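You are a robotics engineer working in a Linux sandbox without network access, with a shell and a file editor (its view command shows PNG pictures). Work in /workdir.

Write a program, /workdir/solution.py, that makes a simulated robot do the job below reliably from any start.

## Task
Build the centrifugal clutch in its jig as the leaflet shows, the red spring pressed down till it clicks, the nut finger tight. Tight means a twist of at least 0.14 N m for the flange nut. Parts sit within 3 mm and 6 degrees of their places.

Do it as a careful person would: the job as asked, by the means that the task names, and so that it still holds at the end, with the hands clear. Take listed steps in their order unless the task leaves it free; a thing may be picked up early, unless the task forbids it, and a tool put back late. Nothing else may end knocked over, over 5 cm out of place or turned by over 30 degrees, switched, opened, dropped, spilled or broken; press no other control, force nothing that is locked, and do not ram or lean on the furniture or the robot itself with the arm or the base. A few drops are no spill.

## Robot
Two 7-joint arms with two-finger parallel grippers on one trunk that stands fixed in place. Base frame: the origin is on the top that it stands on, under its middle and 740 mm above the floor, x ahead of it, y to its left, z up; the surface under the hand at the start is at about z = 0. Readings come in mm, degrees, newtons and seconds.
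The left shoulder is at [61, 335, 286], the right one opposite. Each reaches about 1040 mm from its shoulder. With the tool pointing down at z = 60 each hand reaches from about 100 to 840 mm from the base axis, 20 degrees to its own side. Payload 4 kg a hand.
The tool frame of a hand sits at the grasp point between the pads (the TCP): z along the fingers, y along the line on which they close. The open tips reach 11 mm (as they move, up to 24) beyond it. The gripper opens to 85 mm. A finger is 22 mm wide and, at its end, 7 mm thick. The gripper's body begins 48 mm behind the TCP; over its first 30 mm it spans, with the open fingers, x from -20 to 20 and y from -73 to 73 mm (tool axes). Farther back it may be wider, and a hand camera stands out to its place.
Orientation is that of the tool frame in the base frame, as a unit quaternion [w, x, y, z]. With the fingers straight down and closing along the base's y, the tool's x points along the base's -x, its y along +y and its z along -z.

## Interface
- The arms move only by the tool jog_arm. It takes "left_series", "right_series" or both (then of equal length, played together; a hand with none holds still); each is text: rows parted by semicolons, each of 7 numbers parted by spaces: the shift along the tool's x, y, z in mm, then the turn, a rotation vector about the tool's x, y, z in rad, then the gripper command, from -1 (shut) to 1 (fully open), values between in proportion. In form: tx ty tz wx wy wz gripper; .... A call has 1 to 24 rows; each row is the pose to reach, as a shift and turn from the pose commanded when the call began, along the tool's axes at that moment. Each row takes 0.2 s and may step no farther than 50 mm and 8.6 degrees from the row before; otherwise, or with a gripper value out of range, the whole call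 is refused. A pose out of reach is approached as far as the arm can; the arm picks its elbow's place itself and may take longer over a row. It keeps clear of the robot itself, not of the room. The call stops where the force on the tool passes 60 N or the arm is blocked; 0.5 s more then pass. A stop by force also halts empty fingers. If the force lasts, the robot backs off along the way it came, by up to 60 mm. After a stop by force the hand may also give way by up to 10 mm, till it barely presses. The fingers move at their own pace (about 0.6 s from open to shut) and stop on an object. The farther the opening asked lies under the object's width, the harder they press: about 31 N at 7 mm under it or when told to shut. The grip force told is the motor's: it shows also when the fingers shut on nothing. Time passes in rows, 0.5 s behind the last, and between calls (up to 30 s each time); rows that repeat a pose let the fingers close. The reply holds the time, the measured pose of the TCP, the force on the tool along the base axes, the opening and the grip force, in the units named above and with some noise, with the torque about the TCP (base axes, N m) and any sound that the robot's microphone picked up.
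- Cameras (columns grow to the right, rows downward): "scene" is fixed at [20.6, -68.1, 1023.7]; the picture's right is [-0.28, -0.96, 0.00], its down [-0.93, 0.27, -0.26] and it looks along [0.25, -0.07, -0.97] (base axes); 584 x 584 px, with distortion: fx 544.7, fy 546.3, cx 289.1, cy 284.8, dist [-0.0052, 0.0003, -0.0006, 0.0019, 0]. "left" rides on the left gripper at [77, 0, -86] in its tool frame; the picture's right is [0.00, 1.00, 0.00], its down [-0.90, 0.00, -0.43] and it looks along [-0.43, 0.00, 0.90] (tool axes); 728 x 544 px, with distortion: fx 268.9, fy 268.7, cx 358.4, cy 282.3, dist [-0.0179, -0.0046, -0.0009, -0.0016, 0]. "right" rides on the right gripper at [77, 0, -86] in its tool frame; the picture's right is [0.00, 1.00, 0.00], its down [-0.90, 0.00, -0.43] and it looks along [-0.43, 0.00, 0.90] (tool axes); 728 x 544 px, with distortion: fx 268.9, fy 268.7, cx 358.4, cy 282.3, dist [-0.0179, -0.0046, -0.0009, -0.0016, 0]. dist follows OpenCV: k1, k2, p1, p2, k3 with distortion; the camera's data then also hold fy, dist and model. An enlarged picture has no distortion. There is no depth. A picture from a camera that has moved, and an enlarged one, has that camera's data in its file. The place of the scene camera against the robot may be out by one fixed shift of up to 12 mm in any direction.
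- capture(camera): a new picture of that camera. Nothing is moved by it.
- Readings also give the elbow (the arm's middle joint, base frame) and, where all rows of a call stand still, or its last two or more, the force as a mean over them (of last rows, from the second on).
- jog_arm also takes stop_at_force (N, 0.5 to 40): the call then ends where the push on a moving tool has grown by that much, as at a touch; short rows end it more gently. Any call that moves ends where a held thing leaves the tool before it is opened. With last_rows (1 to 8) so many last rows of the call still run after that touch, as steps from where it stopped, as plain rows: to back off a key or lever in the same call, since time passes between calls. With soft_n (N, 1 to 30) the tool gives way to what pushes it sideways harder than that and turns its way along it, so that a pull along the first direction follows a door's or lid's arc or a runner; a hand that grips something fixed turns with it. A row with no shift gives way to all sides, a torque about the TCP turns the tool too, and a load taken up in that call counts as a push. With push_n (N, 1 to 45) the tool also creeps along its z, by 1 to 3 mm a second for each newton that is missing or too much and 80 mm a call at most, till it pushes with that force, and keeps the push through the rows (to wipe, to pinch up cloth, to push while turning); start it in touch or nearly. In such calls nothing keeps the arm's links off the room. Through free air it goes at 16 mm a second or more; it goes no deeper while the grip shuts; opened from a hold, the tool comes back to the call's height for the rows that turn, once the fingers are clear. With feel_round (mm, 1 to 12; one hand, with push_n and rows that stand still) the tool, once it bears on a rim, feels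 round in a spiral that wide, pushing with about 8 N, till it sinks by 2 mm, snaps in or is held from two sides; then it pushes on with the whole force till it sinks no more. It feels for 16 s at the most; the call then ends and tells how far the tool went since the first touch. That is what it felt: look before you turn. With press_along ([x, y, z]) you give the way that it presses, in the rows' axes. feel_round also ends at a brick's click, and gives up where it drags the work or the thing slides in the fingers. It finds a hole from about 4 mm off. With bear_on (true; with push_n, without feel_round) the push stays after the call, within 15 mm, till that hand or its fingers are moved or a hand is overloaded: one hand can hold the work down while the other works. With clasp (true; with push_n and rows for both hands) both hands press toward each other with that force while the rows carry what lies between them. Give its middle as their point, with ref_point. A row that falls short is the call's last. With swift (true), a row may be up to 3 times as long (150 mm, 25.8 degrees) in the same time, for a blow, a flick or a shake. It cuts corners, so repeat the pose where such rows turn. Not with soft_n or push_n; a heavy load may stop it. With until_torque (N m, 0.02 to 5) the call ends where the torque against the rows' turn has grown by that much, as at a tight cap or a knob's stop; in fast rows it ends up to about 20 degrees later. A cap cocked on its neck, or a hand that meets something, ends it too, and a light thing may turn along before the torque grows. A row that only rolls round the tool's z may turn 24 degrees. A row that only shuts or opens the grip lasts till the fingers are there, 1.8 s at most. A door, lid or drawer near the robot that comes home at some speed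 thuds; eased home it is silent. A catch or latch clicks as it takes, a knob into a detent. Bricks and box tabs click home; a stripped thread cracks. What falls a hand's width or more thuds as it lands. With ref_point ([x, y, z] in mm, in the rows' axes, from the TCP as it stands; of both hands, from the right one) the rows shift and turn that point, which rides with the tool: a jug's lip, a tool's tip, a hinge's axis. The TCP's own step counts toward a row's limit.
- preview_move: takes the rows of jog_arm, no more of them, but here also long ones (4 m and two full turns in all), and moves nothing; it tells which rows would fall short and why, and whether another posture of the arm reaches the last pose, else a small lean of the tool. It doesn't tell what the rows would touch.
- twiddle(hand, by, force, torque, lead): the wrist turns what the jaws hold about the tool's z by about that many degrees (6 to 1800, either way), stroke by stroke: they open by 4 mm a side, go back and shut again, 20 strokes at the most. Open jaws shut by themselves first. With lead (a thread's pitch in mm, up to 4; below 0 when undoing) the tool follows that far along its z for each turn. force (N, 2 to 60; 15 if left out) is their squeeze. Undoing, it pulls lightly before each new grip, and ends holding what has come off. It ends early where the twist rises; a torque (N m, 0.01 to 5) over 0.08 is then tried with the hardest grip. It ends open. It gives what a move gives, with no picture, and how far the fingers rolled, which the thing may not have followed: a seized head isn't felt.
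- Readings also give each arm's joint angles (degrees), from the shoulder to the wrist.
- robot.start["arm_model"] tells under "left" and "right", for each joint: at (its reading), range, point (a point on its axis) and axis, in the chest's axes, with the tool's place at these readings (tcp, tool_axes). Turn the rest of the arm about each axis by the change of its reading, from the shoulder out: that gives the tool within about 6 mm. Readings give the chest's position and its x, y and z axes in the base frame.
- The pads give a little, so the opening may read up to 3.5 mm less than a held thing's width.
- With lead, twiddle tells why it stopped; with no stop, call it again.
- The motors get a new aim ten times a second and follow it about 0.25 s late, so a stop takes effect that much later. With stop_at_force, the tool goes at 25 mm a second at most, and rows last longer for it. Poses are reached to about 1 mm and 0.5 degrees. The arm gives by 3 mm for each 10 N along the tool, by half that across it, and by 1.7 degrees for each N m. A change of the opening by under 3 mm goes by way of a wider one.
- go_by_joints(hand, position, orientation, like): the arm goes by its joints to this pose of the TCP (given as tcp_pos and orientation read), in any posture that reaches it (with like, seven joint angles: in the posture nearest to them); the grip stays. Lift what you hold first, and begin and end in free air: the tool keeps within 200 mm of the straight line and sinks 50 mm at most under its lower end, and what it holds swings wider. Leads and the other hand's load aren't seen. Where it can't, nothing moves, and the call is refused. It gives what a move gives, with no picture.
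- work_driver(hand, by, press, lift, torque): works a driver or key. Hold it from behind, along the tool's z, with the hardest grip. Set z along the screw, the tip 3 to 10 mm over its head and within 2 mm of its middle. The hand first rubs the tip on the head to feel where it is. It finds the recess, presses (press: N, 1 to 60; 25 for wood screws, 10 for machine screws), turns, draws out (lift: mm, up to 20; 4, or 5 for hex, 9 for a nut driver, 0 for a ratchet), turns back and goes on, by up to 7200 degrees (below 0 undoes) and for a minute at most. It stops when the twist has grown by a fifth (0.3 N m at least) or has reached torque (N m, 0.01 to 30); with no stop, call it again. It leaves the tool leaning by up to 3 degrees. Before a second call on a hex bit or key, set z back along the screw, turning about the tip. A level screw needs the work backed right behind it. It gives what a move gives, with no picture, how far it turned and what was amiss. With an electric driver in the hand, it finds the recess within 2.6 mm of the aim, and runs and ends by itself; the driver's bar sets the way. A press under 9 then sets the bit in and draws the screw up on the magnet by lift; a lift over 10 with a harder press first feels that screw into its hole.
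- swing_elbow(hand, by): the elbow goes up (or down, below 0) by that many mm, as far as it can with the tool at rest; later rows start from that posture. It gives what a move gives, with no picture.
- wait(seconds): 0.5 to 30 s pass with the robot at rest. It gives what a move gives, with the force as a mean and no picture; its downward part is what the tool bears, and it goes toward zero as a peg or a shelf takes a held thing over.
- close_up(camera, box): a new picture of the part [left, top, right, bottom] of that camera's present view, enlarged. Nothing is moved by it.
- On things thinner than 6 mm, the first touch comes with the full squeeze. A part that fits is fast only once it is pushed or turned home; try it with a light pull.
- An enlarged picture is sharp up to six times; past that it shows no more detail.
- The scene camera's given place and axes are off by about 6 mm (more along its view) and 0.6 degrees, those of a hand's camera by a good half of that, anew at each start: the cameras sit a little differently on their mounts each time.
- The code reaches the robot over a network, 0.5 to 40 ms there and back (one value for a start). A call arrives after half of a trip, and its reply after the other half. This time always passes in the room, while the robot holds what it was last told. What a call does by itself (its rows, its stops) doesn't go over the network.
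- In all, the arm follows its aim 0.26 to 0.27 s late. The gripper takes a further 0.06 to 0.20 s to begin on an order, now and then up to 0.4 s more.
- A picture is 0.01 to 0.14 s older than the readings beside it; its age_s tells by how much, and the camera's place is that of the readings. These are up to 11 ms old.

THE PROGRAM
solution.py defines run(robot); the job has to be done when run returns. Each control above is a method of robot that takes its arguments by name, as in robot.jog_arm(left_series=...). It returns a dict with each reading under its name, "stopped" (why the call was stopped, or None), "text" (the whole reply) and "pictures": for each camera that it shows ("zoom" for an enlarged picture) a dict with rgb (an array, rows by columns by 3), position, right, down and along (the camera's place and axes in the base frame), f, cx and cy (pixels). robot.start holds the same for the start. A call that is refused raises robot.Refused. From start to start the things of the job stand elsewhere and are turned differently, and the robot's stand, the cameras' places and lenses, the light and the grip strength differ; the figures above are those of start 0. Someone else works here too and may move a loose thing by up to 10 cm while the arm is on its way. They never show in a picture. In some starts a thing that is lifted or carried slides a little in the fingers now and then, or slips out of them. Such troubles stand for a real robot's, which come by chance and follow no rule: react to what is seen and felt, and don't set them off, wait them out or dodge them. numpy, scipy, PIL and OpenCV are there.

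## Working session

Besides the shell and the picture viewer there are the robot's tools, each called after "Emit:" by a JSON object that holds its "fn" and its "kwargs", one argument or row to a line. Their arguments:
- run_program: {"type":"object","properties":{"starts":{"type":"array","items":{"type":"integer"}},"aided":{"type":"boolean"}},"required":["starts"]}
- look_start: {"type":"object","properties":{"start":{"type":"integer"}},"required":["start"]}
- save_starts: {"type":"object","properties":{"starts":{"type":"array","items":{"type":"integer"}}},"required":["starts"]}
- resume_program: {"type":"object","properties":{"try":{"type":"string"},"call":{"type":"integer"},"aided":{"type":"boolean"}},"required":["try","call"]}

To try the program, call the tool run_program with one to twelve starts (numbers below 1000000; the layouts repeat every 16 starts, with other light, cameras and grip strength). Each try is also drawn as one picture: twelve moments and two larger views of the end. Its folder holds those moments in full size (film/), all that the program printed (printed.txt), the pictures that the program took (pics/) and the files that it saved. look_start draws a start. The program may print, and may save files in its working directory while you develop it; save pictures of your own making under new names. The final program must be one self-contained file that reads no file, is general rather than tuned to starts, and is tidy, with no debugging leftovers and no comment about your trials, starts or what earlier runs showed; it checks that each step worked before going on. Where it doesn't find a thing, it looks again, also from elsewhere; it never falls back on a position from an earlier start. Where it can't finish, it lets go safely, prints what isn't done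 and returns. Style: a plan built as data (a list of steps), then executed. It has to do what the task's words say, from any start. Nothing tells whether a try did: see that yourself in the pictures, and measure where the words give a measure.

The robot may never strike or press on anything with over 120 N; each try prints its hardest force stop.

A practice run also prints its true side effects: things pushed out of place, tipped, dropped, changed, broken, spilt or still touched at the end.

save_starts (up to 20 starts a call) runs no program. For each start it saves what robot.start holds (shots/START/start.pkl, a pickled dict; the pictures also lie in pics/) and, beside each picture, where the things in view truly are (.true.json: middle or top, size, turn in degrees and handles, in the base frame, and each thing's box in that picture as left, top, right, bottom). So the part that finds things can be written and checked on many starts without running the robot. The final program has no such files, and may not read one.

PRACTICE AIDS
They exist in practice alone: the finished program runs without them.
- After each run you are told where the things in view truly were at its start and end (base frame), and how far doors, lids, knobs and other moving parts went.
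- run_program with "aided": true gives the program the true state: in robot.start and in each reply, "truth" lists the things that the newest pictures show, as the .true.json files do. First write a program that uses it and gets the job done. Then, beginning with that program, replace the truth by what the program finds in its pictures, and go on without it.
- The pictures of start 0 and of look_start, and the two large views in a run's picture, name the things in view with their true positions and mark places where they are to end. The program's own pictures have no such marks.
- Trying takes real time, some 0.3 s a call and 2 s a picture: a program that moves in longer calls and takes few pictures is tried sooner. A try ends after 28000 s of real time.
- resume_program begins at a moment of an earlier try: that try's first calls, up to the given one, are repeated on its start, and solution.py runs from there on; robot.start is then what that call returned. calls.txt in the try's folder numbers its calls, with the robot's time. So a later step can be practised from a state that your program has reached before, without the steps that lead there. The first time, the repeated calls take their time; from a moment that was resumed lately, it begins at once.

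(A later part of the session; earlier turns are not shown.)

```bash
cd /workdir && cat dev/p91_hands.py
```

```text
# ---------------------------------------------------------------- finding, taking and putting down

@dataclass
class Way:
    """How to take a part and where it is to go. Once it is taken, `held` is its pose in the tool's frame."""
    arm: Arm
    part: Part
    grip: Grip
    opening: float
    goal: np.ndarray
    to_jig: bool
    held: np.ndarray = None

    @property
    def width(self):
        return self.grip.pinch.width

    @property
    def load(self):
        return apply(self.held, self.part.shape.corners[::7])

    @property
    def holds(self):
        return self.arm.grip < self.width and -4.5 < self.arm.opening - self.width < 2.9

    def check_hold(self):
        if not self.holds:
            raise Trouble(f"the {self.part.name} is not in the fingers")


class Finder(Bench):
    """Keeps track of the loose parts, and of those that are on the back plate."""
    SURE = 0.5

    def __init__(self, robot):
        super().__init__(robot)
        self.wanted = PARTS
        self.doubts = []
        self.stack = []

    def screens(self):
        return [(BACK_PLATE, self.room.jig), *((part.shape, self.room.jig @ place) for part, place in self.stack)]

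    def survey(self, views):
        """Brings the list of loose things up to date with views from high up."""
        sights = [Overview(view, self.room) for view in views if view]
        self.room.marks = np.vstack([self.room.marks, *(sight.marks for sight in sights)])
        things = [thing for thing in self.room.things if not any(sight.shows(thing) for sight in sights)]
        things += [thing for sight in sights for thing in sight.things(self.wanted)]
        self.room.things = []
        for thing in sorted(things, key=lambda thing: -thing.likeness[thing.part]):
            if all(norm(thing.middle[:2] - other.middle[:2]) > max(12, 0.5 * other.radius) for other in self.room.things):
                self.room.things.append(thing)
        self.note_survey(sights)

    def inspect(self, thing, part):
        """Looks at a thing from two sides, and gives what it proves to be; None if it is no part."""
        kinds = [kind for kind, score in thing.likeness.items() if score > 0.5 * thing.likeness[part]]
        point, at_jig = thing.middle, self.room.over_jig(thing.middle)
        views = self.two_views(point, max(kind.shape.radius for kind in kinds) + 26, but=[thing], at_jig=at_jig)
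        if not views:
            return None
        self.room.things.remove(thing)
        floor = point[2] - part.height / 2 if at_jig else self.room.floor(point)
        found = {kind: recognise(kind, point, floor, views) for kind in kinds}
        kind = max(kinds, key=lambda kind: found[kind][0])
        self.note("inspect", kind, {k.name: round(v[0], 2) for k, v in found.items()}, found[kind][1], views)
        if found[kind][0] < self.SURE:
            return None
        self.room.things.append(Thing(kind, trued(kind, found[kind][1], views), views=views))
        return self.room.things[-1]

    def search_jig(self, part):
        """A part that has fallen on the jig or close beside it, or None."""
        point = apply(self.room.jig, (0, 0, 50))
        views = self.two_views(point, 85, at_jig=True)
        taken = [apply(self.room.jig @ place, kind.shape.middle) for kind, place in self.stack]
        found = [recognise(part, point, BOARD_TOP + floor, views, 60, taken) for floor in (10, 55) if views]
        score, where = max(found, key=lambda pair: pair[0], default=(0.0, None))
        self.note("onjig", part, score, where, views)
        if score < self.SURE + 0.05:
            return None
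        self.room.things.append(Thing(part, where, views=views))
        return self.room.things[-1]

    def find(self, part):
        """A loose part of this kind, just looked at. The search begins where there is doubt, and widens."""
        doubts, self.doubts = self.doubts, []
        near_jig = any(norm(doubt[:2] - self.room.jig[:2, 3]) < 100 for doubt in doubts)
        searches = [(doubts, 0.22, near_jig), (self.board_tiles(), 0.1, True),
                    (self.table_tiles(), 0.1, False), (self.board_tiles()[::-1], 0.02, True)]
        for places, least, jig_too in searches:
            self.survey([self.overview(place) for place in places])
            tried = []
            while hopes := [thing for thing in self.room.things if thing.hope(part) > least
                            and all(norm(thing.middle - place) > 12 for place in tried)]:
                thing = max(hopes, key=lambda thing: thing.hope(part))
                tried.append(thing.middle)
                found = self.inspect(thing, part)
                if found and found.part is part:
                    return found
                if thing.solid and not found:
                    self.survey([self.overview(thing.middle)])
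            if found := jig_too and self.search_jig(part):
                return found
        raise Lost(f"no {part.name} is to be seen")


class Hands(Finder):
    """Takes loose parts and puts them down."""

    def __init__(self, robot):
        super().__init__(robot)
        self.carried = None
        self.failed_grasps = []

    def room_to_take(self, arm, thing, grip, least):
        """The opening with which the hand gets round the thing with this grip, or None."""
        tool = thing.where @ grip.tool
        before = tool @ shift(z=-30)
        if min(arm.slack(tool), arm.slack(before)) < 0:
            return None
        if any(norm(tool[:3, 3] - other[:3, 3]) < 15 and abs(tool[:3, 1] @ other[:3, 1]) > 0.93
               and tool[:3, 2] @ other[:3, 2] > 0.98 for other in self.failed_grasps[-2:]):
            return None
        sight = dict(but=[thing], at_jig=self.room.over_jig(thing.middle))
        if self.room.clearance(arm, tool, grip.pinch.width, **sight) >= least:
            for extra in (14, 9, 5):
                opening = min(grip.pinch.width + extra, OPEN)
                if all(self.room.clearance(arm, t, opening, **sight) >= least for t in (tool, before)):
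                    return opening
        return None

    def ways_to_jig(self, thing, seats, least):
        """Ways that take the part straight to one of its seats."""
        options = [(grip.cost + 30 * rank - min(arm.slack(thing.where @ grip.tool), 30)
                    + 0.05 * np.degrees(norm(untwist(inverse(arm.pose) @ thing.where @ grip.tool)[3:])), arm, grip)
                   for rank, arm in enumerate(self.arms_for(thing.middle)) for grip in fitting_grips(thing.part)]
        for _, arm, grip in sorted(options, key=lambda option: option[0]):
            opening = self.room_to_take(arm, thing, grip, least)
            seat = opening and self.best_seat(arm, thing.part, grip, seats)
            if seat is not None:
                yield Way(arm, thing.part, grip, opening, seat, True)

    def best_seat(self, arm, part, grip, seats):
        """The seat at which a hand with this grip has most room, for the nut also to turn; None if it has none."""
        best = (-np.inf, None)
        for seat in seats:
            tool = seat @ grip.tool
            tools = [tool @ turn(Z, roll) for roll in ((0, 40, 80, 120, 155) if part is NUT else (0,))]
            slack = min(map(arm.slack, [shift(z=SHAFT_TOP + 28 - seat[2, 3]) @ tool, *tools]))
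            if slack > 0:
                room = min(self.room.clearance(arm, t, min(grip.pinch.width + 7, OPEN), at_jig=True) for t in tools)
                turning = np.degrees(norm(untwist(inverse(arm.pose) @ tool)[3:]))
                score = 20 * min(room, 2.5) + min(slack, 30) - 0.05 * turning
                if room > 0 and score > best[0]:
                    best = (score, seat)
        return best[1]

    def free_spots(self, but=()):
        """Places on the board with room all round, the best first."""
        grid = [(x, y, BOARD_TOP) for x in range(-240, 241, 20) for y in range(-100, 101, 20)]
        spots = apply(self.room.board, grid)
        room = np.minimum(self.room.bulk_distance(spots, but), cKDTree(self.room.marks).query(spots[:, :2])[0] + 4)
        cost = np.linalg.norm(spots - self.room.jig[:3, 3], axis=1) / 8 - np.minimum(room, 80) - 3 * np.minimum(room, 50)
        cost -= np.minimum(self.room.leaflet_distance(spots), 150) / 4
        chosen = []
        for spot in spots[np.argsort(cost)]:
            if len(chosen) < 4 and all(norm(spot - other) > 70 for other in chosen):
                chosen.append(spot)
        return chosen

    def ways_to_spot(self, thing, least):
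        """Ways that lay the part down afresh: upright if that can be done, else on a side nearer to upright."""
        part, spots = thing.part, self.free_spots([thing])
        grips = other_grips(part, thing.where)
        for rest in (rest for rest in part.rests if rest == 0 or 0 < rest < tilt_of(thing.where) - 40):
            options = []
            for grip, sign in itertools.product(grips, (1, -1) if rest else (1,)):
                tipped = turn(grip.tool[:3, 1], sign * rest)
                slant = angle_between((tipped @ grip.tool)[:3, 2], -Z)
                if slant < 62 and (rest == 0 or part is not SHOE or grip.pinch.for_fitting):
                    options += [(grip.cost + 0.3 * slant + 30 * rank, arm, grip, tipped)
                                for rank, arm in enumerate(self.arms_for(thing.middle))]
            for _, arm, grip, tipped in sorted(options, key=lambda option: option[0]):
                opening = self.room_to_take(arm, thing, grip, least)
                goal = opening and self.best_spot(arm, part, grip, tipped, spots, [thing])
                if goal is not None:
                    yield Way(arm, part, grip, opening, goal, False)

    def best_spot(self, arm, part, grip, tipped, spots, but=()):
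        """Where, and turned how, the part is best laid down; None if the hand has no room for it."""
        for spot in spots:
            goals = [resting(part, turn(Z, yaw) @ tipped, spot, BOARD_TOP) for yaw in range(0, 360, 30)]
            for goal in sorted(goals, key=lambda goal: -arm.slack(goal @ grip.tool))[:5]:
                tool = shift(z=2.5) @ goal @ grip.tool
                openings = (grip.pinch.width, min(grip.pinch.width + 12, OPEN))
                if min(arm.slack(tool), arm.slack(shift(z=60) @ tool)) > 5 and all(
                        self.room.clearance(arm, tool, opening, but=but) > 0 for opening in openings):
                    return goal
        return None

    def ways(self, thing, seats):
        """Ways to take a thing: those with room to spare first, and of them those that go straight to the jig."""
        thin = thing.part.height < 6
        for least in (-1.0 if thin else 0.0, -1.8, -4.0):
            if tilt_of(thing.where) < 45:
                yield from itertools.islice(self.ways_to_jig(thing, seats, least), 5)
            yield from itertools.islice(self.ways_to_spot(thing, least), 8)

    def come_over(self, thing, seats):
        """Chooses a way, brings the hand over the thing and measures it once more."""
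        part = thing.part
        for way in self.ways(thing, seats):
            tool = thing.where @ way.grip.tool
            way.arm.grip = way.opening
            if self.room.travel(way.arm, shift(z=12) @ tool @ shift(z=-22), but=[thing], then=[tool]):
                break
        else:
            self.failed_grasps.clear()
            raise Trouble(f"neither hand can get at the {part.name}")
        view = way.arm.photo(thing.middle, part.shape.radius + 14)
        seen = fit(part.shape, thing.where, [view], shifts=(1, 1, 0.3), turns=(0.5, 0.5, 2))
        score = agreement(part.shape, seen, [view])
        self.note("before", part, f"{way.arm.name} jig={way.to_jig} open={way.opening} {yaw_and_lean(tool)} {score:.2f}", seen, [view])
        if score < self.SURE - 0.12:
            raise Trouble(f"the {part.name} is no longer where it was")
        views = [*thing.views, view]
        return way, trued(part, fit(part.shape, seen, views, FINE[2:]), views)

    def take(self, thing, seats):
        """Takes a part and lifts it; gives the way that was chosen."""
        self.doubts = [thing.middle]
        way, where = self.come_over(thing, seats)
        arm, tool = way.arm, where @ way.grip.tool
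        tips = apply(tool, hand_points(round(way.width))[:30, :3])
        on_floor = self.room.ground_distance(tips).min() < 1.0
        self.room.things.remove(thing)
        self.carried, way.held = way, inverse(way.grip.tool)
        self.failed_grasps.append(tool)
        arm.go_exactly(tool @ shift(z=-22))
        closing = tip_depth(way.width) - tip_depth(way.opening)
        ahead = (tool[:3, 3] - arm.pose[:3, 3]) @ tool[:3, 2] + on_floor * (closing + 3)
        touched = arm.feel_way(ahead * tool[:3, 2], 4)
        short = (tool[:3, 3] - arm.pose[:3, 3]) @ tool[:3, 2]
        self.say("   descent", touched, round(short, 2), on_floor, arm.reading("contact_force"), untwist(inverse(tool) @ arm.pose)[:3])
        if touched and short > 2.5:
            raise Trouble(f"the fingers met something beside the {way.part.name}")
        if on_floor and closing > 1.5:
            arm.jog([(0, 0, 0.8 - closing, 0, 0, 0)])
        arm.set_grip(way.width - 10)
        way.held = inverse(arm.pose) @ where
        way.held[1, 3] -= apply(way.held, way.grip.pinch.point)[1]
        self.say("   closed", arm.opening, way.width, arm.reading("gripper_force"), arm.reading("contact_force"))
        way.check_hold()
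        if arm.feel_way(8 * Z, 20, pace=4):
            self.let_go(way)
            raise Trouble(f"the {way.part.name} doesn't come up")
        self.back_off(way)
        way.check_hold()
        self.doubts, self.failed_grasps = [], []
        return way

    def back_off(self, way):
        """Draws the hand back and up, till it and its load are clear of the table's things and of the shaft."""
        arm = way.arm
        back = arm.pose @ shift(z=-12)
        lowest = apply(back, np.vstack([(0, 0, 24), *(way.load if way.holds else ())]))[:, 2].min()
        top = BOARD_TOP + SHAFT_TOP + 12 if self.room.over_jig(back[:3, 3]) else 0
        arm.follow([back, shift(z=max(33, top - lowest)) @ back], pace=15)

    def let_go(self, way, extra=7):
        way.arm.set_grip(max(way.width + extra, way.arm.opening))
        self.carried = None
        self.back_off(way)

    def see_in_hand(self, way):
        """Measures how the part sits in the fingers. One picture tells little of its distance, so that is changed
        only if the part has plainly slid."""
        part, shape = way.part, way.part.shape
        view = way.arm.photo(apply(way.arm.pose @ way.held, shape.middle), shape.radius + 20)
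        view.screens += self.screens()
        axes, felt = view.tool[:3, :3], view.tool @ way.held
        starts = [felt] + [pose(axes @ (x, 0, z)) @ felt for x, z in ((4, 0), (-4, 0), (0, 5))]
        free = [fit(shape, start, [view], COARSE + FINE, shifts=(4, 0.4, 4), turns=(1, 8, 6), axes=axes) for start in starts]
        free = max(free, key=lambda where: agreement(shape, where, [view]))
        middle, ray = apply(felt, shape.middle), unit(apply(felt, shape.middle) - view.eye)
        spin = heading((inverse(felt) @ free)[:3, 0])
        spun = felt @ shift(*shape.middle) @ turn(Z, spin) @ shift(*-shape.middle)
        kept = fit(shape, spun, [view], shifts=(0.6, 0.4, 0.1), turns=(0.2, 0.3, 1.5), axes=axes)
        across = norm(np.cross(apply(free, shape.middle) - middle, ray))
        tipped = angle_between(free[:3, 2], felt[:3, 2])
        scores = [agreement(shape, where, [view]) for where in (kept, free)]
        slid = (across > 1.2 or tipped > 3) and scores[1] > scores[0] + 0.03
        self.say("   in hand", np.round(scores, 2), f"across {across:.1f} tipped {tipped:.1f} spin {spin:.1f} slid {slid}", *(axes.T @ (apply(w, shape.middle) - middle) for w in (kept, free)), way.arm.opening)
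        if max(scores) > 0.35:
            way.held = inverse(view.tool) @ (free if slid else kept)
        self.note("held", part, "", view.tool @ way.held, [view])

    def carry(self, way, where, then):
        """Takes the held part to a pose from which it can go on to another, and looks at it there."""
        if not self.room.travel(way.arm, where @ inverse(way.held), way.load, then=[then @ inverse(way.held)]):
            raise Trouble(f"there is no clear way for the {way.part.name}")
        way.check_hold()
        self.see_in_hand(way)

    def lay_down(self, way):
        """Lays a held part on its free spot."""
        arm = way.arm
        self.carry(way, shift(z=25) @ way.goal, way.goal)
        arm.go_exactly(shift(z=10) @ way.goal @ inverse(way.held))
        arm.feel_way(-14 * Z, 3, pace=1.5)
        way.check_hold()
        self.room.things.append(Thing(way.part, arm.pose @ way.held))
        self.let_go(way, 12)

    def recover(self):
        """Gets the hand clear after a trouble. A part that it still holds is laid down."""
        way = self.carried
        if way is None:
            return
        try:
            if way.holds:
                self.back_off(way)
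                tipped = pose(rotation=way.goal[:3, :3])
                way.goal = self.best_spot(way.arm, way.part, way.grip, tipped, self.free_spots())
                way.to_jig = False
                if way.goal is not None:
                    return self.lay_down(way)
        except (Trouble, self.link.Refused) as trouble:
            print(f"Laying the {way.part.name} down: {trouble}.")
        if way.holds:
            way.arm.feel_way(-apply(way.arm.pose, way.load)[:, 2].min() * Z, 4, pace=5)
        self.doubts = [way.arm.pose[:3, 3] * (1, 1, 0)]
        self.let_go(way)
```

```bash
cd /workdir && cat dev/p92_build.py dev/debug.py dev/fake.py dev/resume.py build.py log.sh; cat /tmp/c.py; python3 tt.py
```

```text
# ---------------------------------------------------------------- building

@dataclass
class Step:
    """One part to fit. Heights are those of its underside over the board: `seat` when it is home, `entry` where it
    meets its pin or the shaft. It is on once it is less than `on` over its seat. `turns` are the ways it may face,
    and `finish` names what is done to it then."""
    name: str
    part: Part
    seat: float
    entry: float
    on: float
    turns: tuple
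    finish: str = "release"


class Builder(Hands):
    """Carries out the steps of a plan."""
    ROUNDS = 12

    def seats(self, step):
        taken = [heading(place[:3, 0]) for part, place in self.stack if part is step.part]
        return [self.room.jig @ turn(Z, yaw) @ shift(z=step.seat) for yaw in step.turns
                if all(abs(wrap(yaw - other)) > 30 for other in taken)]

    def do(self, step):
        """Fits one part, and tries again when something goes wrong."""
        self.link.clicks, way = 0, None
        for _ in range(self.ROUNDS):
            try:
                upset, way = way, None
                self.recover()
                if upset and upset.to_jig and self.room.over_jig(upset.arm.pose[:3, 3]):
                    if self.confirm(step, upset, step.finish == "release", felt_on=False):
                        return
                way = self.take(self.find(step.part), self.seats(step))
                if way.to_jig:
                    self.put_on(step, way)
                    if self.confirm(step, way, getattr(self, step.finish)(way), felt_on=True):
                        return
                else:
                    self.lay_down(way)
                way = None
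            except (Trouble, self.link.Refused) as trouble:
                print(f"{step.name}: {trouble}.")
        raise Lost(f"the {step.name} doesn't go on")

    def see_pins(self, way):
        """Measures the back plate with the camera of the hand that is over it."""
        view = way.arm.photo(apply(self.room.jig, (0, 0, 65)), 50)
        view.screens += self.screens()[1:] + [(way.part.shape, view.tool @ way.held)]
        jig = fit(BACK_PLATE, self.room.jig, [view], shifts=(1, 1, 0), turns=(0, 0, 2))
        self.say("   jig", untwist(inverse(self.room.jig) @ jig) * [1, 1, 1, 57, 57, 57], agreement(BACK_PLATE, jig, [view]))
        if agreement(BACK_PLATE, jig, [view]) > 0.42:
            way.goal = jig @ inverse(self.room.jig) @ way.goal
            self.room.jig = jig

    def put_on(self, step, way):
        """Lowers the held part on its pins or on the shaft, feeling round for them if it bears on their ends."""
        arm = way.arm

        def part_at(height):
            return shift(z=height - step.seat) @ way.goal

        def gap():
            way.check_hold()
            return apply(arm.pose @ way.held, way.part.shape.middle)[2] - apply(way.goal, way.part.shape.middle)[2]

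        for spiral in (3, 4, 6):
            self.carry(way, part_at(SHAFT_TOP + 14), way.goal)
            if self.room.clearance(arm, way.goal @ inverse(way.held), way.width, at_jig=True) < -2.5:
                raise Trouble(f"the {way.part.name} has slid too far in the fingers")
            if step.turns == THIRDS:
                self.see_pins(way)
            if step.entry < SHAFT_TOP:
                arm.go_exactly(part_at(SHAFT_TOP + 6) @ inverse(way.held))
            arm.go_exactly(part_at(step.entry + 3) @ inverse(way.held))
            touched = arm.feel_way(-(gap() + 2) * Z, 5)
            self.say("   down", touched, round(gap(), 2), arm.reading("contact_force"), untwist(inverse(part_at(step.seat + gap()) @ inverse(way.held)) @ arm.pose) * [1, 1, 1, 57, 57, 57])
            for _ in range(2):
                if gap() > step.on:
                    reply = arm.bear_down(8, rows=2, feel_round=spiral)
                    self.say("   round", round(gap(), 2), reply["text"])
            if gap() < step.on:
                return
            self.back_off(way)
        raise Trouble(f"the {way.part.name} doesn't slide on")

    def release(self, way):
        self.let_go(way)
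        return True

    def press(self, way):
        """Presses the spring down; tells whether it clicked."""
        for force in (30, 42):
            if not self.link.clicks:
                reply = way.arm.bear_down(force)
                self.say("   press", force, reply["text"])
        self.let_go(way)
        return self.link.clicks > 0

    def screw(self, way):
        """Runs the nut down its thread; tells whether it is tight."""
        arm, twisted = way.arm, 0.0
        self.carried = None
        for _ in range(5):
            reply = self.link.call("twiddle", hand=arm.name, by=1800, lead=THREAD_PITCH, torque=NUT_TORQUE)
            self.say("   twiddle", reply["text"])
            if reply["stopped"]:
                break
        for _ in range(3):
            if twisted < 0.8 * NUT_TORQUE:
                arm.set_grip(way.width - 10)
                roll = 15 if arm.slack(arm.pose @ turn(Z, 15)) > -18 else 0
                reply = arm.jog([(0, 0, 0, 0, 0, np.radians(roll) * k / 15) for k in range(1, 16)], until_torque=NUT_TORQUE)
                twisted = abs(arm.reading("wrist_torque")[2])
                self.say("   twist", twisted, reply["text"])
        arm.set_grip(way.width + 10)
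        self.let_go(way, 10)
        return twisted > 0.14

    def seen_at(self, part, seat):
        """How the part lies at its seat or over it; None if it isn't seen there."""
        shape = part.shape
        views = self.two_views(apply(seat, shape.middle), shape.radius + 20, at_jig=True)
        for view in views:
            view.screens += self.screens()
        best = (0.42, None)
        for height in (0, 4, 8, 13) if views else ():
            where = fit(shape, shift(z=height) @ seat, views, COARSE[1:] + FINE, shifts=(2, 2, 3), turns=(5, 5, 4))
            score = agreement(shape, where, views)
            self.say("   seen", height, round(score, 2), apply(where, shape.middle) - apply(seat, shape.middle), round(tilt_of(where), 1), round(heading((inverse(seat) @ where)[:3, 0]), 1))
            if score - 0.05 * (height > 0) > best[0]:
                best = (score, where)
        self.note("seated", part, best[0], best[1], views)
        return best[1]

    def confirm(self, step, way, fast, felt_on):
        """Checks that the part is home and fast, and goes back to it if not. Tells whether the step is done."""
        part, seat = step.part, way.goal
        for last in (False, False, True):
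            where = self.seen_at(part, seat)
            if where is None and not felt_on:
                return False
            where = seat if where is None else where
            off = apply(where, part.shape.middle) - apply(seat, part.shape.middle)
            if fast and norm(off) < (2.8 if last else 2.0) and tilt_of(where) < (5.5 if last else 4):
                self.stack.append((part, inverse(self.room.jig) @ seat))
                self.doubts = []
                return True
            if last or norm(off[:2]) > 4:
                break
            print(f"{step.name}: it isn't home yet.")
            self.come_back(way, shift(z=off[2]) @ seat)
            fast = getattr(self, step.finish)(way)
        self.room.things.append(Thing(part, where))
        self.doubts = []
        return False

    def come_back(self, way, where):
        """Brings the fingers round the nut again, or their tips down on any other part."""
        arm, tool = way.arm, where @ way.grip.tool
        arm.grip = way.width + 10 if way.part is NUT else max(way.width - 7, 13.5)
        if not self.room.travel(arm, shift(z=max(BOARD_TOP + SHAFT_TOP + 38 - tool[2, 3], 30)) @ tool, then=[tool]):
            raise Trouble(f"there is no way back to the {way.part.name}")
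        arm.go_exactly(shift(z=22) @ tool)
        arm.feel_way(-22 * Z, 5)
        if way.part is not NUT:
            arm.bear_down(8)

    def clear_hands(self):
        self.recover()
        for arm in self.arms:
            arm.grip = OPEN
            if norm(arm.pose[:3, 3] - arm.home[:3, 3]) > 15:
                self.room.travel(arm, arm.home)


ANY_TURN = tuple(range(0, 360, 15))
PLAN = [
    Step("first shoe", SHOE, PLATE_TOP, TALL_PIN_TOP, 6.3, THIRDS),
    Step("second shoe", SHOE, PLATE_TOP, TALL_PIN_TOP, 6.3, THIRDS),
    Step("third shoe", SHOE, PLATE_TOP, TALL_PIN_TOP, 6.3, THIRDS),
    Step("red spring", SPRING, 49.3, TALL_PIN_TOP, 2.5, ANY_TURN, "press"),
    Step("cover", COVER, HUB_TOP, SHAFT_TOP, 4, THIRDS),
    Step("spacer", SPACER, 57.6, SHAFT_TOP, 3, ANY_TURN),
    Step("bush", BUSH, 65.5, SHAFT_TOP, 3, ANY_TURN),
    Step("drum", DRUM, 40.0, SHAFT_TOP - 25, 3, ANY_TURN),
    Step("washer", WASHER, 83.5, SHAFT_TOP, 5, ANY_TURN),
    Step("flange nut", NUT, 86.0, SHAFT_TOP, 9, ANY_TURN, "screw"),
]


def run(robot):
    builder, todo = Builder(robot), list(PLAN)
    try:
        builder.survey(builder.learn_place())
        while todo:
            builder.wanted = [part for part in PARTS if any(step.part is part for step in todo)]
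            builder.say("==", todo[0].name)
            builder.do(todo[0])
            print(f"Done: {todo.pop(0).name}.")
    except (Trouble, Lost, robot.Refused) as trouble:
        print(f"Stopped, as {trouble}. Not done: {', '.join(step.name for step in todo)}.")
    try:
        builder.clear_hands()
    except (Trouble, robot.Refused) as trouble:
        print(f"The hands aren't parked: {trouble}.")
import re,traceback
T0=time.time()
def draw(view,items):
    im=view.rgb.copy()
    for sh,wh in items:
        _,px,_=view.outline(sh,wh)
        for p in px: cv2.circle(im,(int(round(p[0]*16)),int(round(p[1]*16))),14,(0,255,255),-1,cv2.LINE_AA,4)
    return im
def dump(v): return {k:x for k,x in v.__dict__.items() if k not in('tones','screens')}
COUNT=[0];CALLS=[0]
def tdump(t): return (t.part.name,t.where,{p.name:v for p,v in t.likeness.items()})
def state(self):
    room=self.room
    return dict(board=room.board,jig=room.jig,leaflet=room.leaflet,marks=room.marks,things=[tdump(t) for t in room.things],home=[a.home for a in self.arms],corr=[a.correction for a in self.arms],told=[(a.told_mount,a.lever) for a in self.arms],stack=[(p.name,w) for p,w in self.stack],grip=[a.grip for a in self.arms],readings={k:v for k,v in self.link.readings.items() if k not in('pictures','truth')},lens=[{k:(v if k!='rgb' else v.shape) for k,v in a.lens.items()} for a in self.arms])
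def restore(self,S):
    P={p.name:p for p in PARTS};room=self.room
    room.board,room.jig,room.leaflet,room.marks=S['board'],S['jig'],S['leaflet'],S['marks']
    room.things=[Thing(P[n],w,{P[k]:v for k,v in L.items()}) for n,w,L in S['things']]
    for k,a in enumerate(self.arms):
        a.home=S['home'][k];a.correction=S['corr'][k];a.told_mount,a.lever=S['told'][k];a.grip=S['grip'][k]
    self.stack=[(P[n],w) for n,w in S['stack']]
def note(self,what,part,text,where,views):
    COUNT[0]+=1
    mid=None if where is None else apply(where,part.shape.middle).round(1)
    print(f'{COUNT[0]:3d} c{CALLS[0]} t{time.time()-T0:.0f} {what} {part.name} {text} at',mid,'tilt',None if where is None else round(tilt_of(where),1))
    if not views: return
    ims=[draw(v,[] if where is None else [(part.shape,where)]) for v in views]
    h=min(i.shape[0] for i in ims)
    cv2.imwrite(f'n{COUNT[0]:03d}_{what}_{part.name}.jpg',np.hstack([i[:h] for i in ims])[...,::-1])
    pickle.dump(dict(views=[dump(v) for v in views],where=where,part=part.name,state=state(self)),open(f'n{COUNT[0]:03d}_{what}_{part.name}.pkl','wb'))
def note_survey(self,sights):
    if not sights: return
    COUNT[0]+=1
    print(f'{COUNT[0]:3d} c{CALLS[0]} t{time.time()-T0:.0f} survey {len(sights)}:','; '.join(f'{t.part.name} {t.likeness[t.part]:.2f} {t.middle.round().astype(int)}' for t in self.room.things if t.likeness[t.part]>0.2))
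    ims=[]
    for o in sights:
        v=o.view;im=v.rgb.copy()
        for t in self.room.things:
            p=v.project(t.middle)
            if v.shows(p): cv2.putText(im,f'{t.part.name[:4]}{t.likeness[t.part]:.2f}',(int(p[0])-30,int(p[1])-20),0,0.55,(255,255,0),2)
        ims.append(cv2.resize(im,(728,544)))
    while len(ims)>1 and len(ims)%3: ims.append(ims[0]*0)
    cv2.imwrite(f'n{COUNT[0]:03d}_survey.jpg',np.vstack([np.hstack(ims[k:k+3]) for k in range(0,len(ims),3)])[...,::-1])
    pickle.dump(dict(views=[dump(o.view) for o in sights],state=state(self)),open(f'n{COUNT[0]:03d}_survey.pkl','wb'))
def say(self,*a):
    a=[' | '.join(l for l in x.splitlines() if not re.match(r'(left|right)_(tcp|orient|joint|elbow|gripper|contact)|chest|time_s',l)) if isinstance(x,str) else (np.round(x,2) if isinstance(x,(np.ndarray,float)) else x) for x in a]
    print(*a,f'c{CALLS[0]}')
    if a[0]=='==': pickle.dump(state(self),open(f'state{CALLS[0]:04d}.pkl','wb'))
Bench.note=note;Bench.note_survey=note_survey;Bench.say=say
_call=Link.call
def call(self,name,**a):
    r=_call(self,name,**a);CALLS[0]+=1
    for l in r['text'].splitlines():
        if 'heard' in l: print('   !!',l,f'c{CALLS[0]}')
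    if r.get('stopped') and 'as much as was asked' not in r['stopped']: print('   !!',name,r['stopped'],f'c{CALLS[0]}')
    return r
Link.call=call
import os
os.environ["OMP_NUM_THREADS"]="1";os.environ["OPENBLAS_NUM_THREADS"]="1"
exec(open('/workdir/dev/lib.py').read())
import json
sys.path.insert(0,'/workdir')
from mont import mont
class FakeRobot:
    class Refused(Exception): pass
    def __init__(s,n): s.start=pickle.load(open(f'/workdir/shots/{n}/start.pkl','rb'))
def true_things(s):
    T={}
    for c in('scene','left','right'):
        try: d=json.load(open(f'/workdir/shots/{s}/pics/000_{c}.true.json'))
        except: continue
        for t in d['things']: T[(t['name'],tuple(t['centre']))]=t
    return list(T.values())
def mkview(d):
    v=View.__new__(View);v.__dict__.update(d);v.tones={};v.screens=[];return v
def survey(s):
    f=sorted(glob.glob(f'/workdir/runs/*_start{s}/S.pkl'))[-1]
    D=pickle.load(open(f,'rb'));D['views']=[mkview(d) for d in D['views']];return D
def draw(view,items):
    im=view.rgb.copy()
    for sh,wh in items:
        _,px,_=view.outline(sh,wh)
        for p in px: cv2.circle(im,(int(round(p[0]*16)),int(round(p[1]*16))),14,(0,255,255),-1,cv2.LINE_AA,4)
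    return im
cv2.setNumThreads(1)
exec(open('/workdir/dev/debug.py').read())
def load(f):
    f=glob.glob('/workdir/runs/'+f)[0];D=pickle.load(open(f,'rb'));S=D.get('state',D)
    b=Builder(FakeRobot(int(re.search(r'start(\d+)',f).group(1))%16));b.link.readings.update(S['readings']);restore(b,S)
    if 'views' in D: D['views']=[mkview(d) for d in D['views']]
    return b,D
P={p.name:p for p in PARTS}
STEP={s.part:s for s in PLAN}
def resumed(robot,f):
    S=pickle.load(open(f,'rb'));S=S.get('state',S)
    class R:
        Refused=robot.Refused
        def __getattr__(s,k): return getattr(robot,k)
    r=R();st=dict(S['readings']);st.update({k:v for k,v in robot.start.items() if k!='pictures'})
    st['pictures']={n:dict(l,rgb=np.zeros(l['rgb'],np.uint8)) for n,l in zip(('left','right'),S['lens'])}
    r.start=st
    b=Builder(r);restore(b,S);CALLS[0]=int(re.findall(r'\d+',f)[-1])
    return b
def run_from(robot,f,count=10):
    b=resumed(robot,f);todo=PLAN[len(b.stack):]
    try:
        for k in range(min(count,len(todo))):
            b.wanted=[p for p in PARTS if any(s.part is p for s in todo[k:])]
            b.say('==',todo[k].name);b.do(todo[k]);print('Done')
    except (Trouble,Lost) as t: print('STOP',t)
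    b.clear_hands()
"""python3 build.py dev|final [extra.py]  -> solution.py (a snapshot, so that dev files may change during a run)"""
import glob,sys,re
src=''.join(open(f).read() for f in sorted(glob.glob('/workdir/dev/p[0-9]*_*.py')))
if sys.argv[1]=='dev':
    src+='\nimport pickle,time,sys,os\nnp.set_printoptions(precision=2,suppress=True,linewidth=250)\n'+open('/workdir/dev/debug.py').read()
    for f in sys.argv[2:]: src+='\n'+open(f).read()
else:
    src=re.sub(r'^ *(self|builder)\.(say|note|note_survey)\(.*\n','',src,flags=re.M)
open('/workdir/solution.py','w').write(src)
compile(src,'solution.py','exec')
#!/bin/bash
sed -E 's/(left|right)_//g; s/array//g; s/np.float64//g; s/  +/ /g; s/ \(the readings are from after the stop\)//; s/; the commanded pose is now the measured one//' runs/$1/printed.txt | grep -v -E '^ seen (4|8|13) ' | cut -c1-${2:-170}
exec(open('/workdir/dev/fake.py').read())
import collections
for f in sys.argv[1:]:
    b,D=load(f);part=P[D['part']];th=Thing(part,D['where']);b.room.things=[t for t in b.room.things if norm(t.middle-th.middle)>15]+[th]
    print(f,th.middle,tilt_of(th.where),D['where'][:3,2],[(t.part.name,t.middle.round()) for t in b.room.things if t.solid and norm(t.middle-th.middle)<120])
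    G=other_grips(part,th.where);spots=b.free_spots([th]);print(len(G),spots)
    C=collections.Counter();best={}
    for g in G:
        slant=angle_between(g.tool[:3,2],-Z)
        if slant>=62: C['slant']+=1;continue
        for arm in b.arms:
            tool=th.where@g.tool
            if min(arm.slack(tool),arm.slack(tool@shift(z=-30)))<0: C['slack']+=1;continue
            c=b.room.clearance(arm,tool,g.pinch.width+5,but=[th])
            if c<-1.8: C['room']+=1;best[round(c,1)]=(arm.name,g.pinch.width,round(slant),round(angle_between(tool[:3,2],-Z)));continue
            goal=b.best_spot(arm,part,g,np.eye(4),spots,[th])
            C['spot' if goal is None else 'ok']+=1
            if C['spot']<6 and goal is None: print('nospot',arm.name,g.pinch.width,round(slant),round(angle_between(tool[:3,2],-Z)),apply(g.tool,hand_points(round(g.pinch.width))[:,:3])[:,2].min())
    print(C,sorted(best.items())[-4:])
== 0 L [430 164 306] [0.0, 0.0, 1.0, 0.0] R [ 381 -258  344] [0.0, 0.0, 1.0, 0.0] chest [-0.0, -0.1, 286.1]
   bush 238,-159,23 y-20; plate 270,-50,63 y-90; board 280,-50,14 y-90; leaflet 560,-50,133 y-90; shoe 104,10,8 y152; shoe 136,-154,22 y-45; shoe 332,61,22 y-126; spacer 450,10,4 y-53 T180; washer 210,-280,24 y-90; nut 168,-235,20 y97; spring 325,170,26 y-90; drum 190,-385,32 y-136 T16; cover 227,170,24 y-90
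== 1 L [417 194 335] [0.0, 0.0, 1.0, 0.0] R [ 440 -134  325] [0.0, 0.0, 1.0, 0.0] chest [-0.1, 0.0, 285.7]
   bush 313,-319,23 y152; plate 270,-50,63 y-90; board 280,-50,14 y-90; leaflet 560,-50,133 y-90; shoe 106,36,8 y-9; shoe 267,-128,22 y-31; shoe 404,-84,22 y135; spacer 159,114,18 y121; washer 210,-280,24 y-90; nut 427,-216,20 y31; spring 325,170,26 y-90; drum 98,-126,30 y-56 T12; cover 227,170,24 y-90
== 2 L [443 315 339] [0.001, -0.001, 1.0, 0.0] R [451 -88 321] [0.0, 0.0, 1.0, 0.0] chest [-0.0, 0.0, 285.9]
   bush 136,82,23 y139; plate 270,0,63 y-90; board 280,0,14 y-90; leaflet 560,0,133 y-90; shoe 117,136,15 y141 T32; shoe 234,100,22 y126; shoe 241,306,22 y-75; spacer 339,-220,18 y177; washer 210,-230,24 y-90; nut 454,-108,9 y-33 T154; spring 325,220,26 y-90; drum 101,-158,30 y35 T12; cover 227,220,24 y-90
== 3 L [412 205 326] [0.001, 0.0, 1.0, 0.0] R [ 430 -163  304] [0.0, 0.0, 1.0, 0.0] chest [0.1, 0.1, 286.0]
   bush 518,50,23 y-85; plate 450,20,63 y0; board 450,30,14 y0; leaflet 441,308,133 y-1; shoe 207,-91,22 y4; shoe 402,-151,8 y36; shoe 473,141,22 y131; spacer 522,10,18 y-42; washer 680,-40,24 y0; nut 739,-82,20 y40; spring 230,75,26 y0; drum 658,88,36 y36; cover 230,-23,24 y0
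== 4 L [422 183 337] [0.0, 0.0, 1.0, 0.0] R [ 424 -178  352] [0.0, 0.0, 1.0, 0.0] chest [-0.1, -0.1, 285.9]
   bush 545,28,23 y148; plate 450,20,63 y0; board 450,30,14 y0; leaflet 507,296,133 y0; shoe 333,143,22 y-102; shoe 432,-134,16 y-83 T26; shoe 556,-56,22 y28; spacer 330,49,18 y-89; washer 680,-40,24 y0; nut 590,124,20 y34; spring 230,75,26 y0; drum 700,-141,31 y-34 T14; cover 230,-23,24 y0
== 5 L [422 181 275] [0.0, 0.0, 1.0, 0.0] R [ 466 -279  349] [0.0, 0.0, 1.0, 0.0] chest [-0.1, 0.0, 285.7]
   bush 333,-307,23 y-74; plate 270,0,63 y-90; board 280,0,14 y-90; leaflet 557,-7,133 y-89; shoe 96,2,8 y38; shoe 263,-141,22 y-78; shoe 306,297,22 y-70; spacer 341,5,18 y-86; washer 210,-230,24 y-90; nut 403,-66,20 y23; spring 325,220,26 y-90; drum 392,-181,36 y102; cover 227,220,24 y-90
== 6 L [433 154 316] [0.0, 0.0, 1.0, 0.0] R [ 424 -177  330] [0.001, 0.0, 1.0, 0.001] chest [0.1, -0.1, 285.7]
   bush 407,-3,23 y176; plate 320,-50,63 y-90; board 330,-50,14 y-90; leaflet 609,-64,133 y-88; shoe 273,-169,22 y24; shoe 447,202,22 y135; shoe 453,-95,22 y-32; spacer 474,89,18 y106; washer 260,-280,24 y-90; nut 228,-114,20 y-87; spring 375,170,26 y-90; drum 151,-206,30 y-174 T12; cover 277,170,24 y-90
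== 7 L [434 151 275] [0.0, 0.0, 1.0, 0.0] R [ 425 -175  304] [0.0, 0.0, 1.0, 0.0] chest [-0.0, 0.0, 285.9]
   bush 216,-386,23 y-84; plate 320,-100,63 y-90; board 330,-100,14 y-90; leaflet 615,-97,133 y-91; shoe 163,-147,8 y155; shoe 415,-91,22 y-60; shoe 445,181,22 y96; spacer 471,27,18 y-107; washer 260,-330,24 y-90; nut 209,-301,20 y147; spring 375,120,26 y-90; drum 438,-263,36 y-155; cover 277,120,24 y-90
== 8 L [437 142 302] [0.0, 0.0, 1.0, 0.0] R [ 427 -172  272] [0.0, 0.0, 1.0, 0.0] chest [0.0, 0.0, 285.8]
   bush 196,-328,23 y-75; plate 270,-50,63 y-90; board 280,-50,14 y-90; leaflet 563,-73,133 y-91; shoe 102,4,8 y33; shoe 149,-130,22 y-14; shoe 155,139,22 y-10; spacer 110,-218,4 y-105; washer 210,-280,24 y-90; nut 202,-400,6 y-53 T180; spring 325,170,26 y-90; drum 394,-148,36 y76; cover 227,170,24 y-90
== 9 L [426 172 327] [0.0, 0.0, 1.0, 0.0] R [ 483 -249  314] [0.0, 0.0, 1.0, 0.0] chest [0.0, -0.0, 285.7]
   bush 288,-313,23 y93; plate 270,-100,63 y-90; board 280,-100,14 y-90; leaflet 565,-125,133 y-90; shoe 107,-161,16 y57 T16; shoe 113,-19,14 y129 T25; shoe 347,-95,22 y-55; spacer 417,-52,18 y14; washer 210,-330,24 y-90; nut 245,-391,20 y-135; spring 325,120,26 y-90; drum 401,37,36 y8; cover 227,120,24 y-90
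== 10 L [418 192 336] [0.0, 0.0, 1.0, 0.0] R [ 439 -136  325] [0.0, 0.0, 1.0, 0.0] chest [0.1, -0.2, 285.8]
   bush 748,-82,23 y-51; plate 450,20,63 y0; board 450,30,14 y0; leaflet 450,310,133 y0; shoe 354,153,22 y58; shoe 490,129,22 y115; shoe 582,175,22 y-93; spacer 427,-152,4 y79; washer 680,-40,24 y0; nut 767,64,20 y-45; spring 230,75,26 y0; drum 593,52,36 y-128; cover 230,-23,24 y0
== 11 L [448 102 320] [0.0, -0.001, 1.0, 0.0] R [ 468 -276  340] [0.0, 0.0, 1.0, 0.0] chest [-0.0, -0.1, 285.8]
   bush 436,51,23 y101; plate 320,-50,63 y-90; board 330,-50,14 y-90; leaflet 610,-50,133 y-90; shoe 190,-144,22 y-36; shoe 318,-165,22 y-61; shoe 460,-18,22 y81; spacer 406,-74,18 y-133; washer 260,-280,24 y-90; nut 471,-107,20 y15; spring 375,170,26 y-90; drum 454,-180,36 y82; cover 277,170,24 y-90
== 12 L [459 -25 378] [0.0, 0.0, 1.0, 0.0] R [ 400 -511  373] [0.0, 0.0, 1.0, 0.0] chest [-0.0, 0.0, 285.9]
   bush 170,-216,9 y-178; plate 320,-150,63 y-90; board 330,-150,14 y-90; leaflet 609,-175,133 y-88; shoe 163,-130,15 y83 T90; shoe 404,-183,22 y54; shoe 460,27,22 y-78; spacer 152,-316,4 y8; washer 260,-380,24 y-90; nut 371,-424,20 y125; spring 375,70,26 y-90; drum 445,-375,36 y95; cover 277,70,24 y-90
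== 13 L [479 257 271] [0.0, 0.0, 1.0, 0.0] R [ 500 -215  286] [0.001, 0.0, 1.0, 0.0] chest [0.2, 0.0, 285.8]
   bush 438,-162,23 y65; plate 320,50,63 y-90; board 330,50,14 y-90; leaflet 606,94,133 y-89; shoe 167,12,17 y-167 T26; shoe 243,163,22 y23; shoe 452,12,22 y-78; spacer 407,106,18 y-10; washer 260,-180,24 y-90; nut 152,-62,6 y175; spring 375,270,26 y-90; drum 211,-277,32 y-96 T15; cover 277,270,24 y-90
== 14 L [458 -39 378] [0.0, 0.0, 1.0, 0.0] R [ 403 -431  365] [0.001, -0.001, 1.0, -0.001] chest [-0.0, 0.2, 285.9]
   bush 389,-307,23 y-85; plate 270,-100,63 y-90; board 280,-100,14 y-90; leaflet 564,-13,133 y-90; shoe 116,20,15 y-8 T30; shoe 197,-124,22 y-176; shoe 421,103,22 y-71; spacer 375,-375,18 y180; washer 210,-330,24 y-90; nut 411,-212,20 y177; spring 325,120,26 y-90; drum 286,-243,36 y-115; cover 227,120,24 y-90
== 15 L [430 163 332] [0.0, 0.0, 1.0, 0.0] R [ 472 -270  290] [0.0, 0.0, 1.0, 0.0] chest [0.0, 0.1, 285.8]
   bush 281,-255,23 y-147; plate 320,-150,63 y-90; board 330,-150,14 y-90; leaflet 610,-150,133 y-90; shoe 241,-139,22 y127; shoe 357,151,22 y104; shoe 449,126,22 y76; spacer 198,42,18 y-157; washer 260,-380,24 y-90; nut 454,-208,20 y-112; spring 375,70,26 y-90; drum 443,-327,36 y28; cover 277,70,24 y-90
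```

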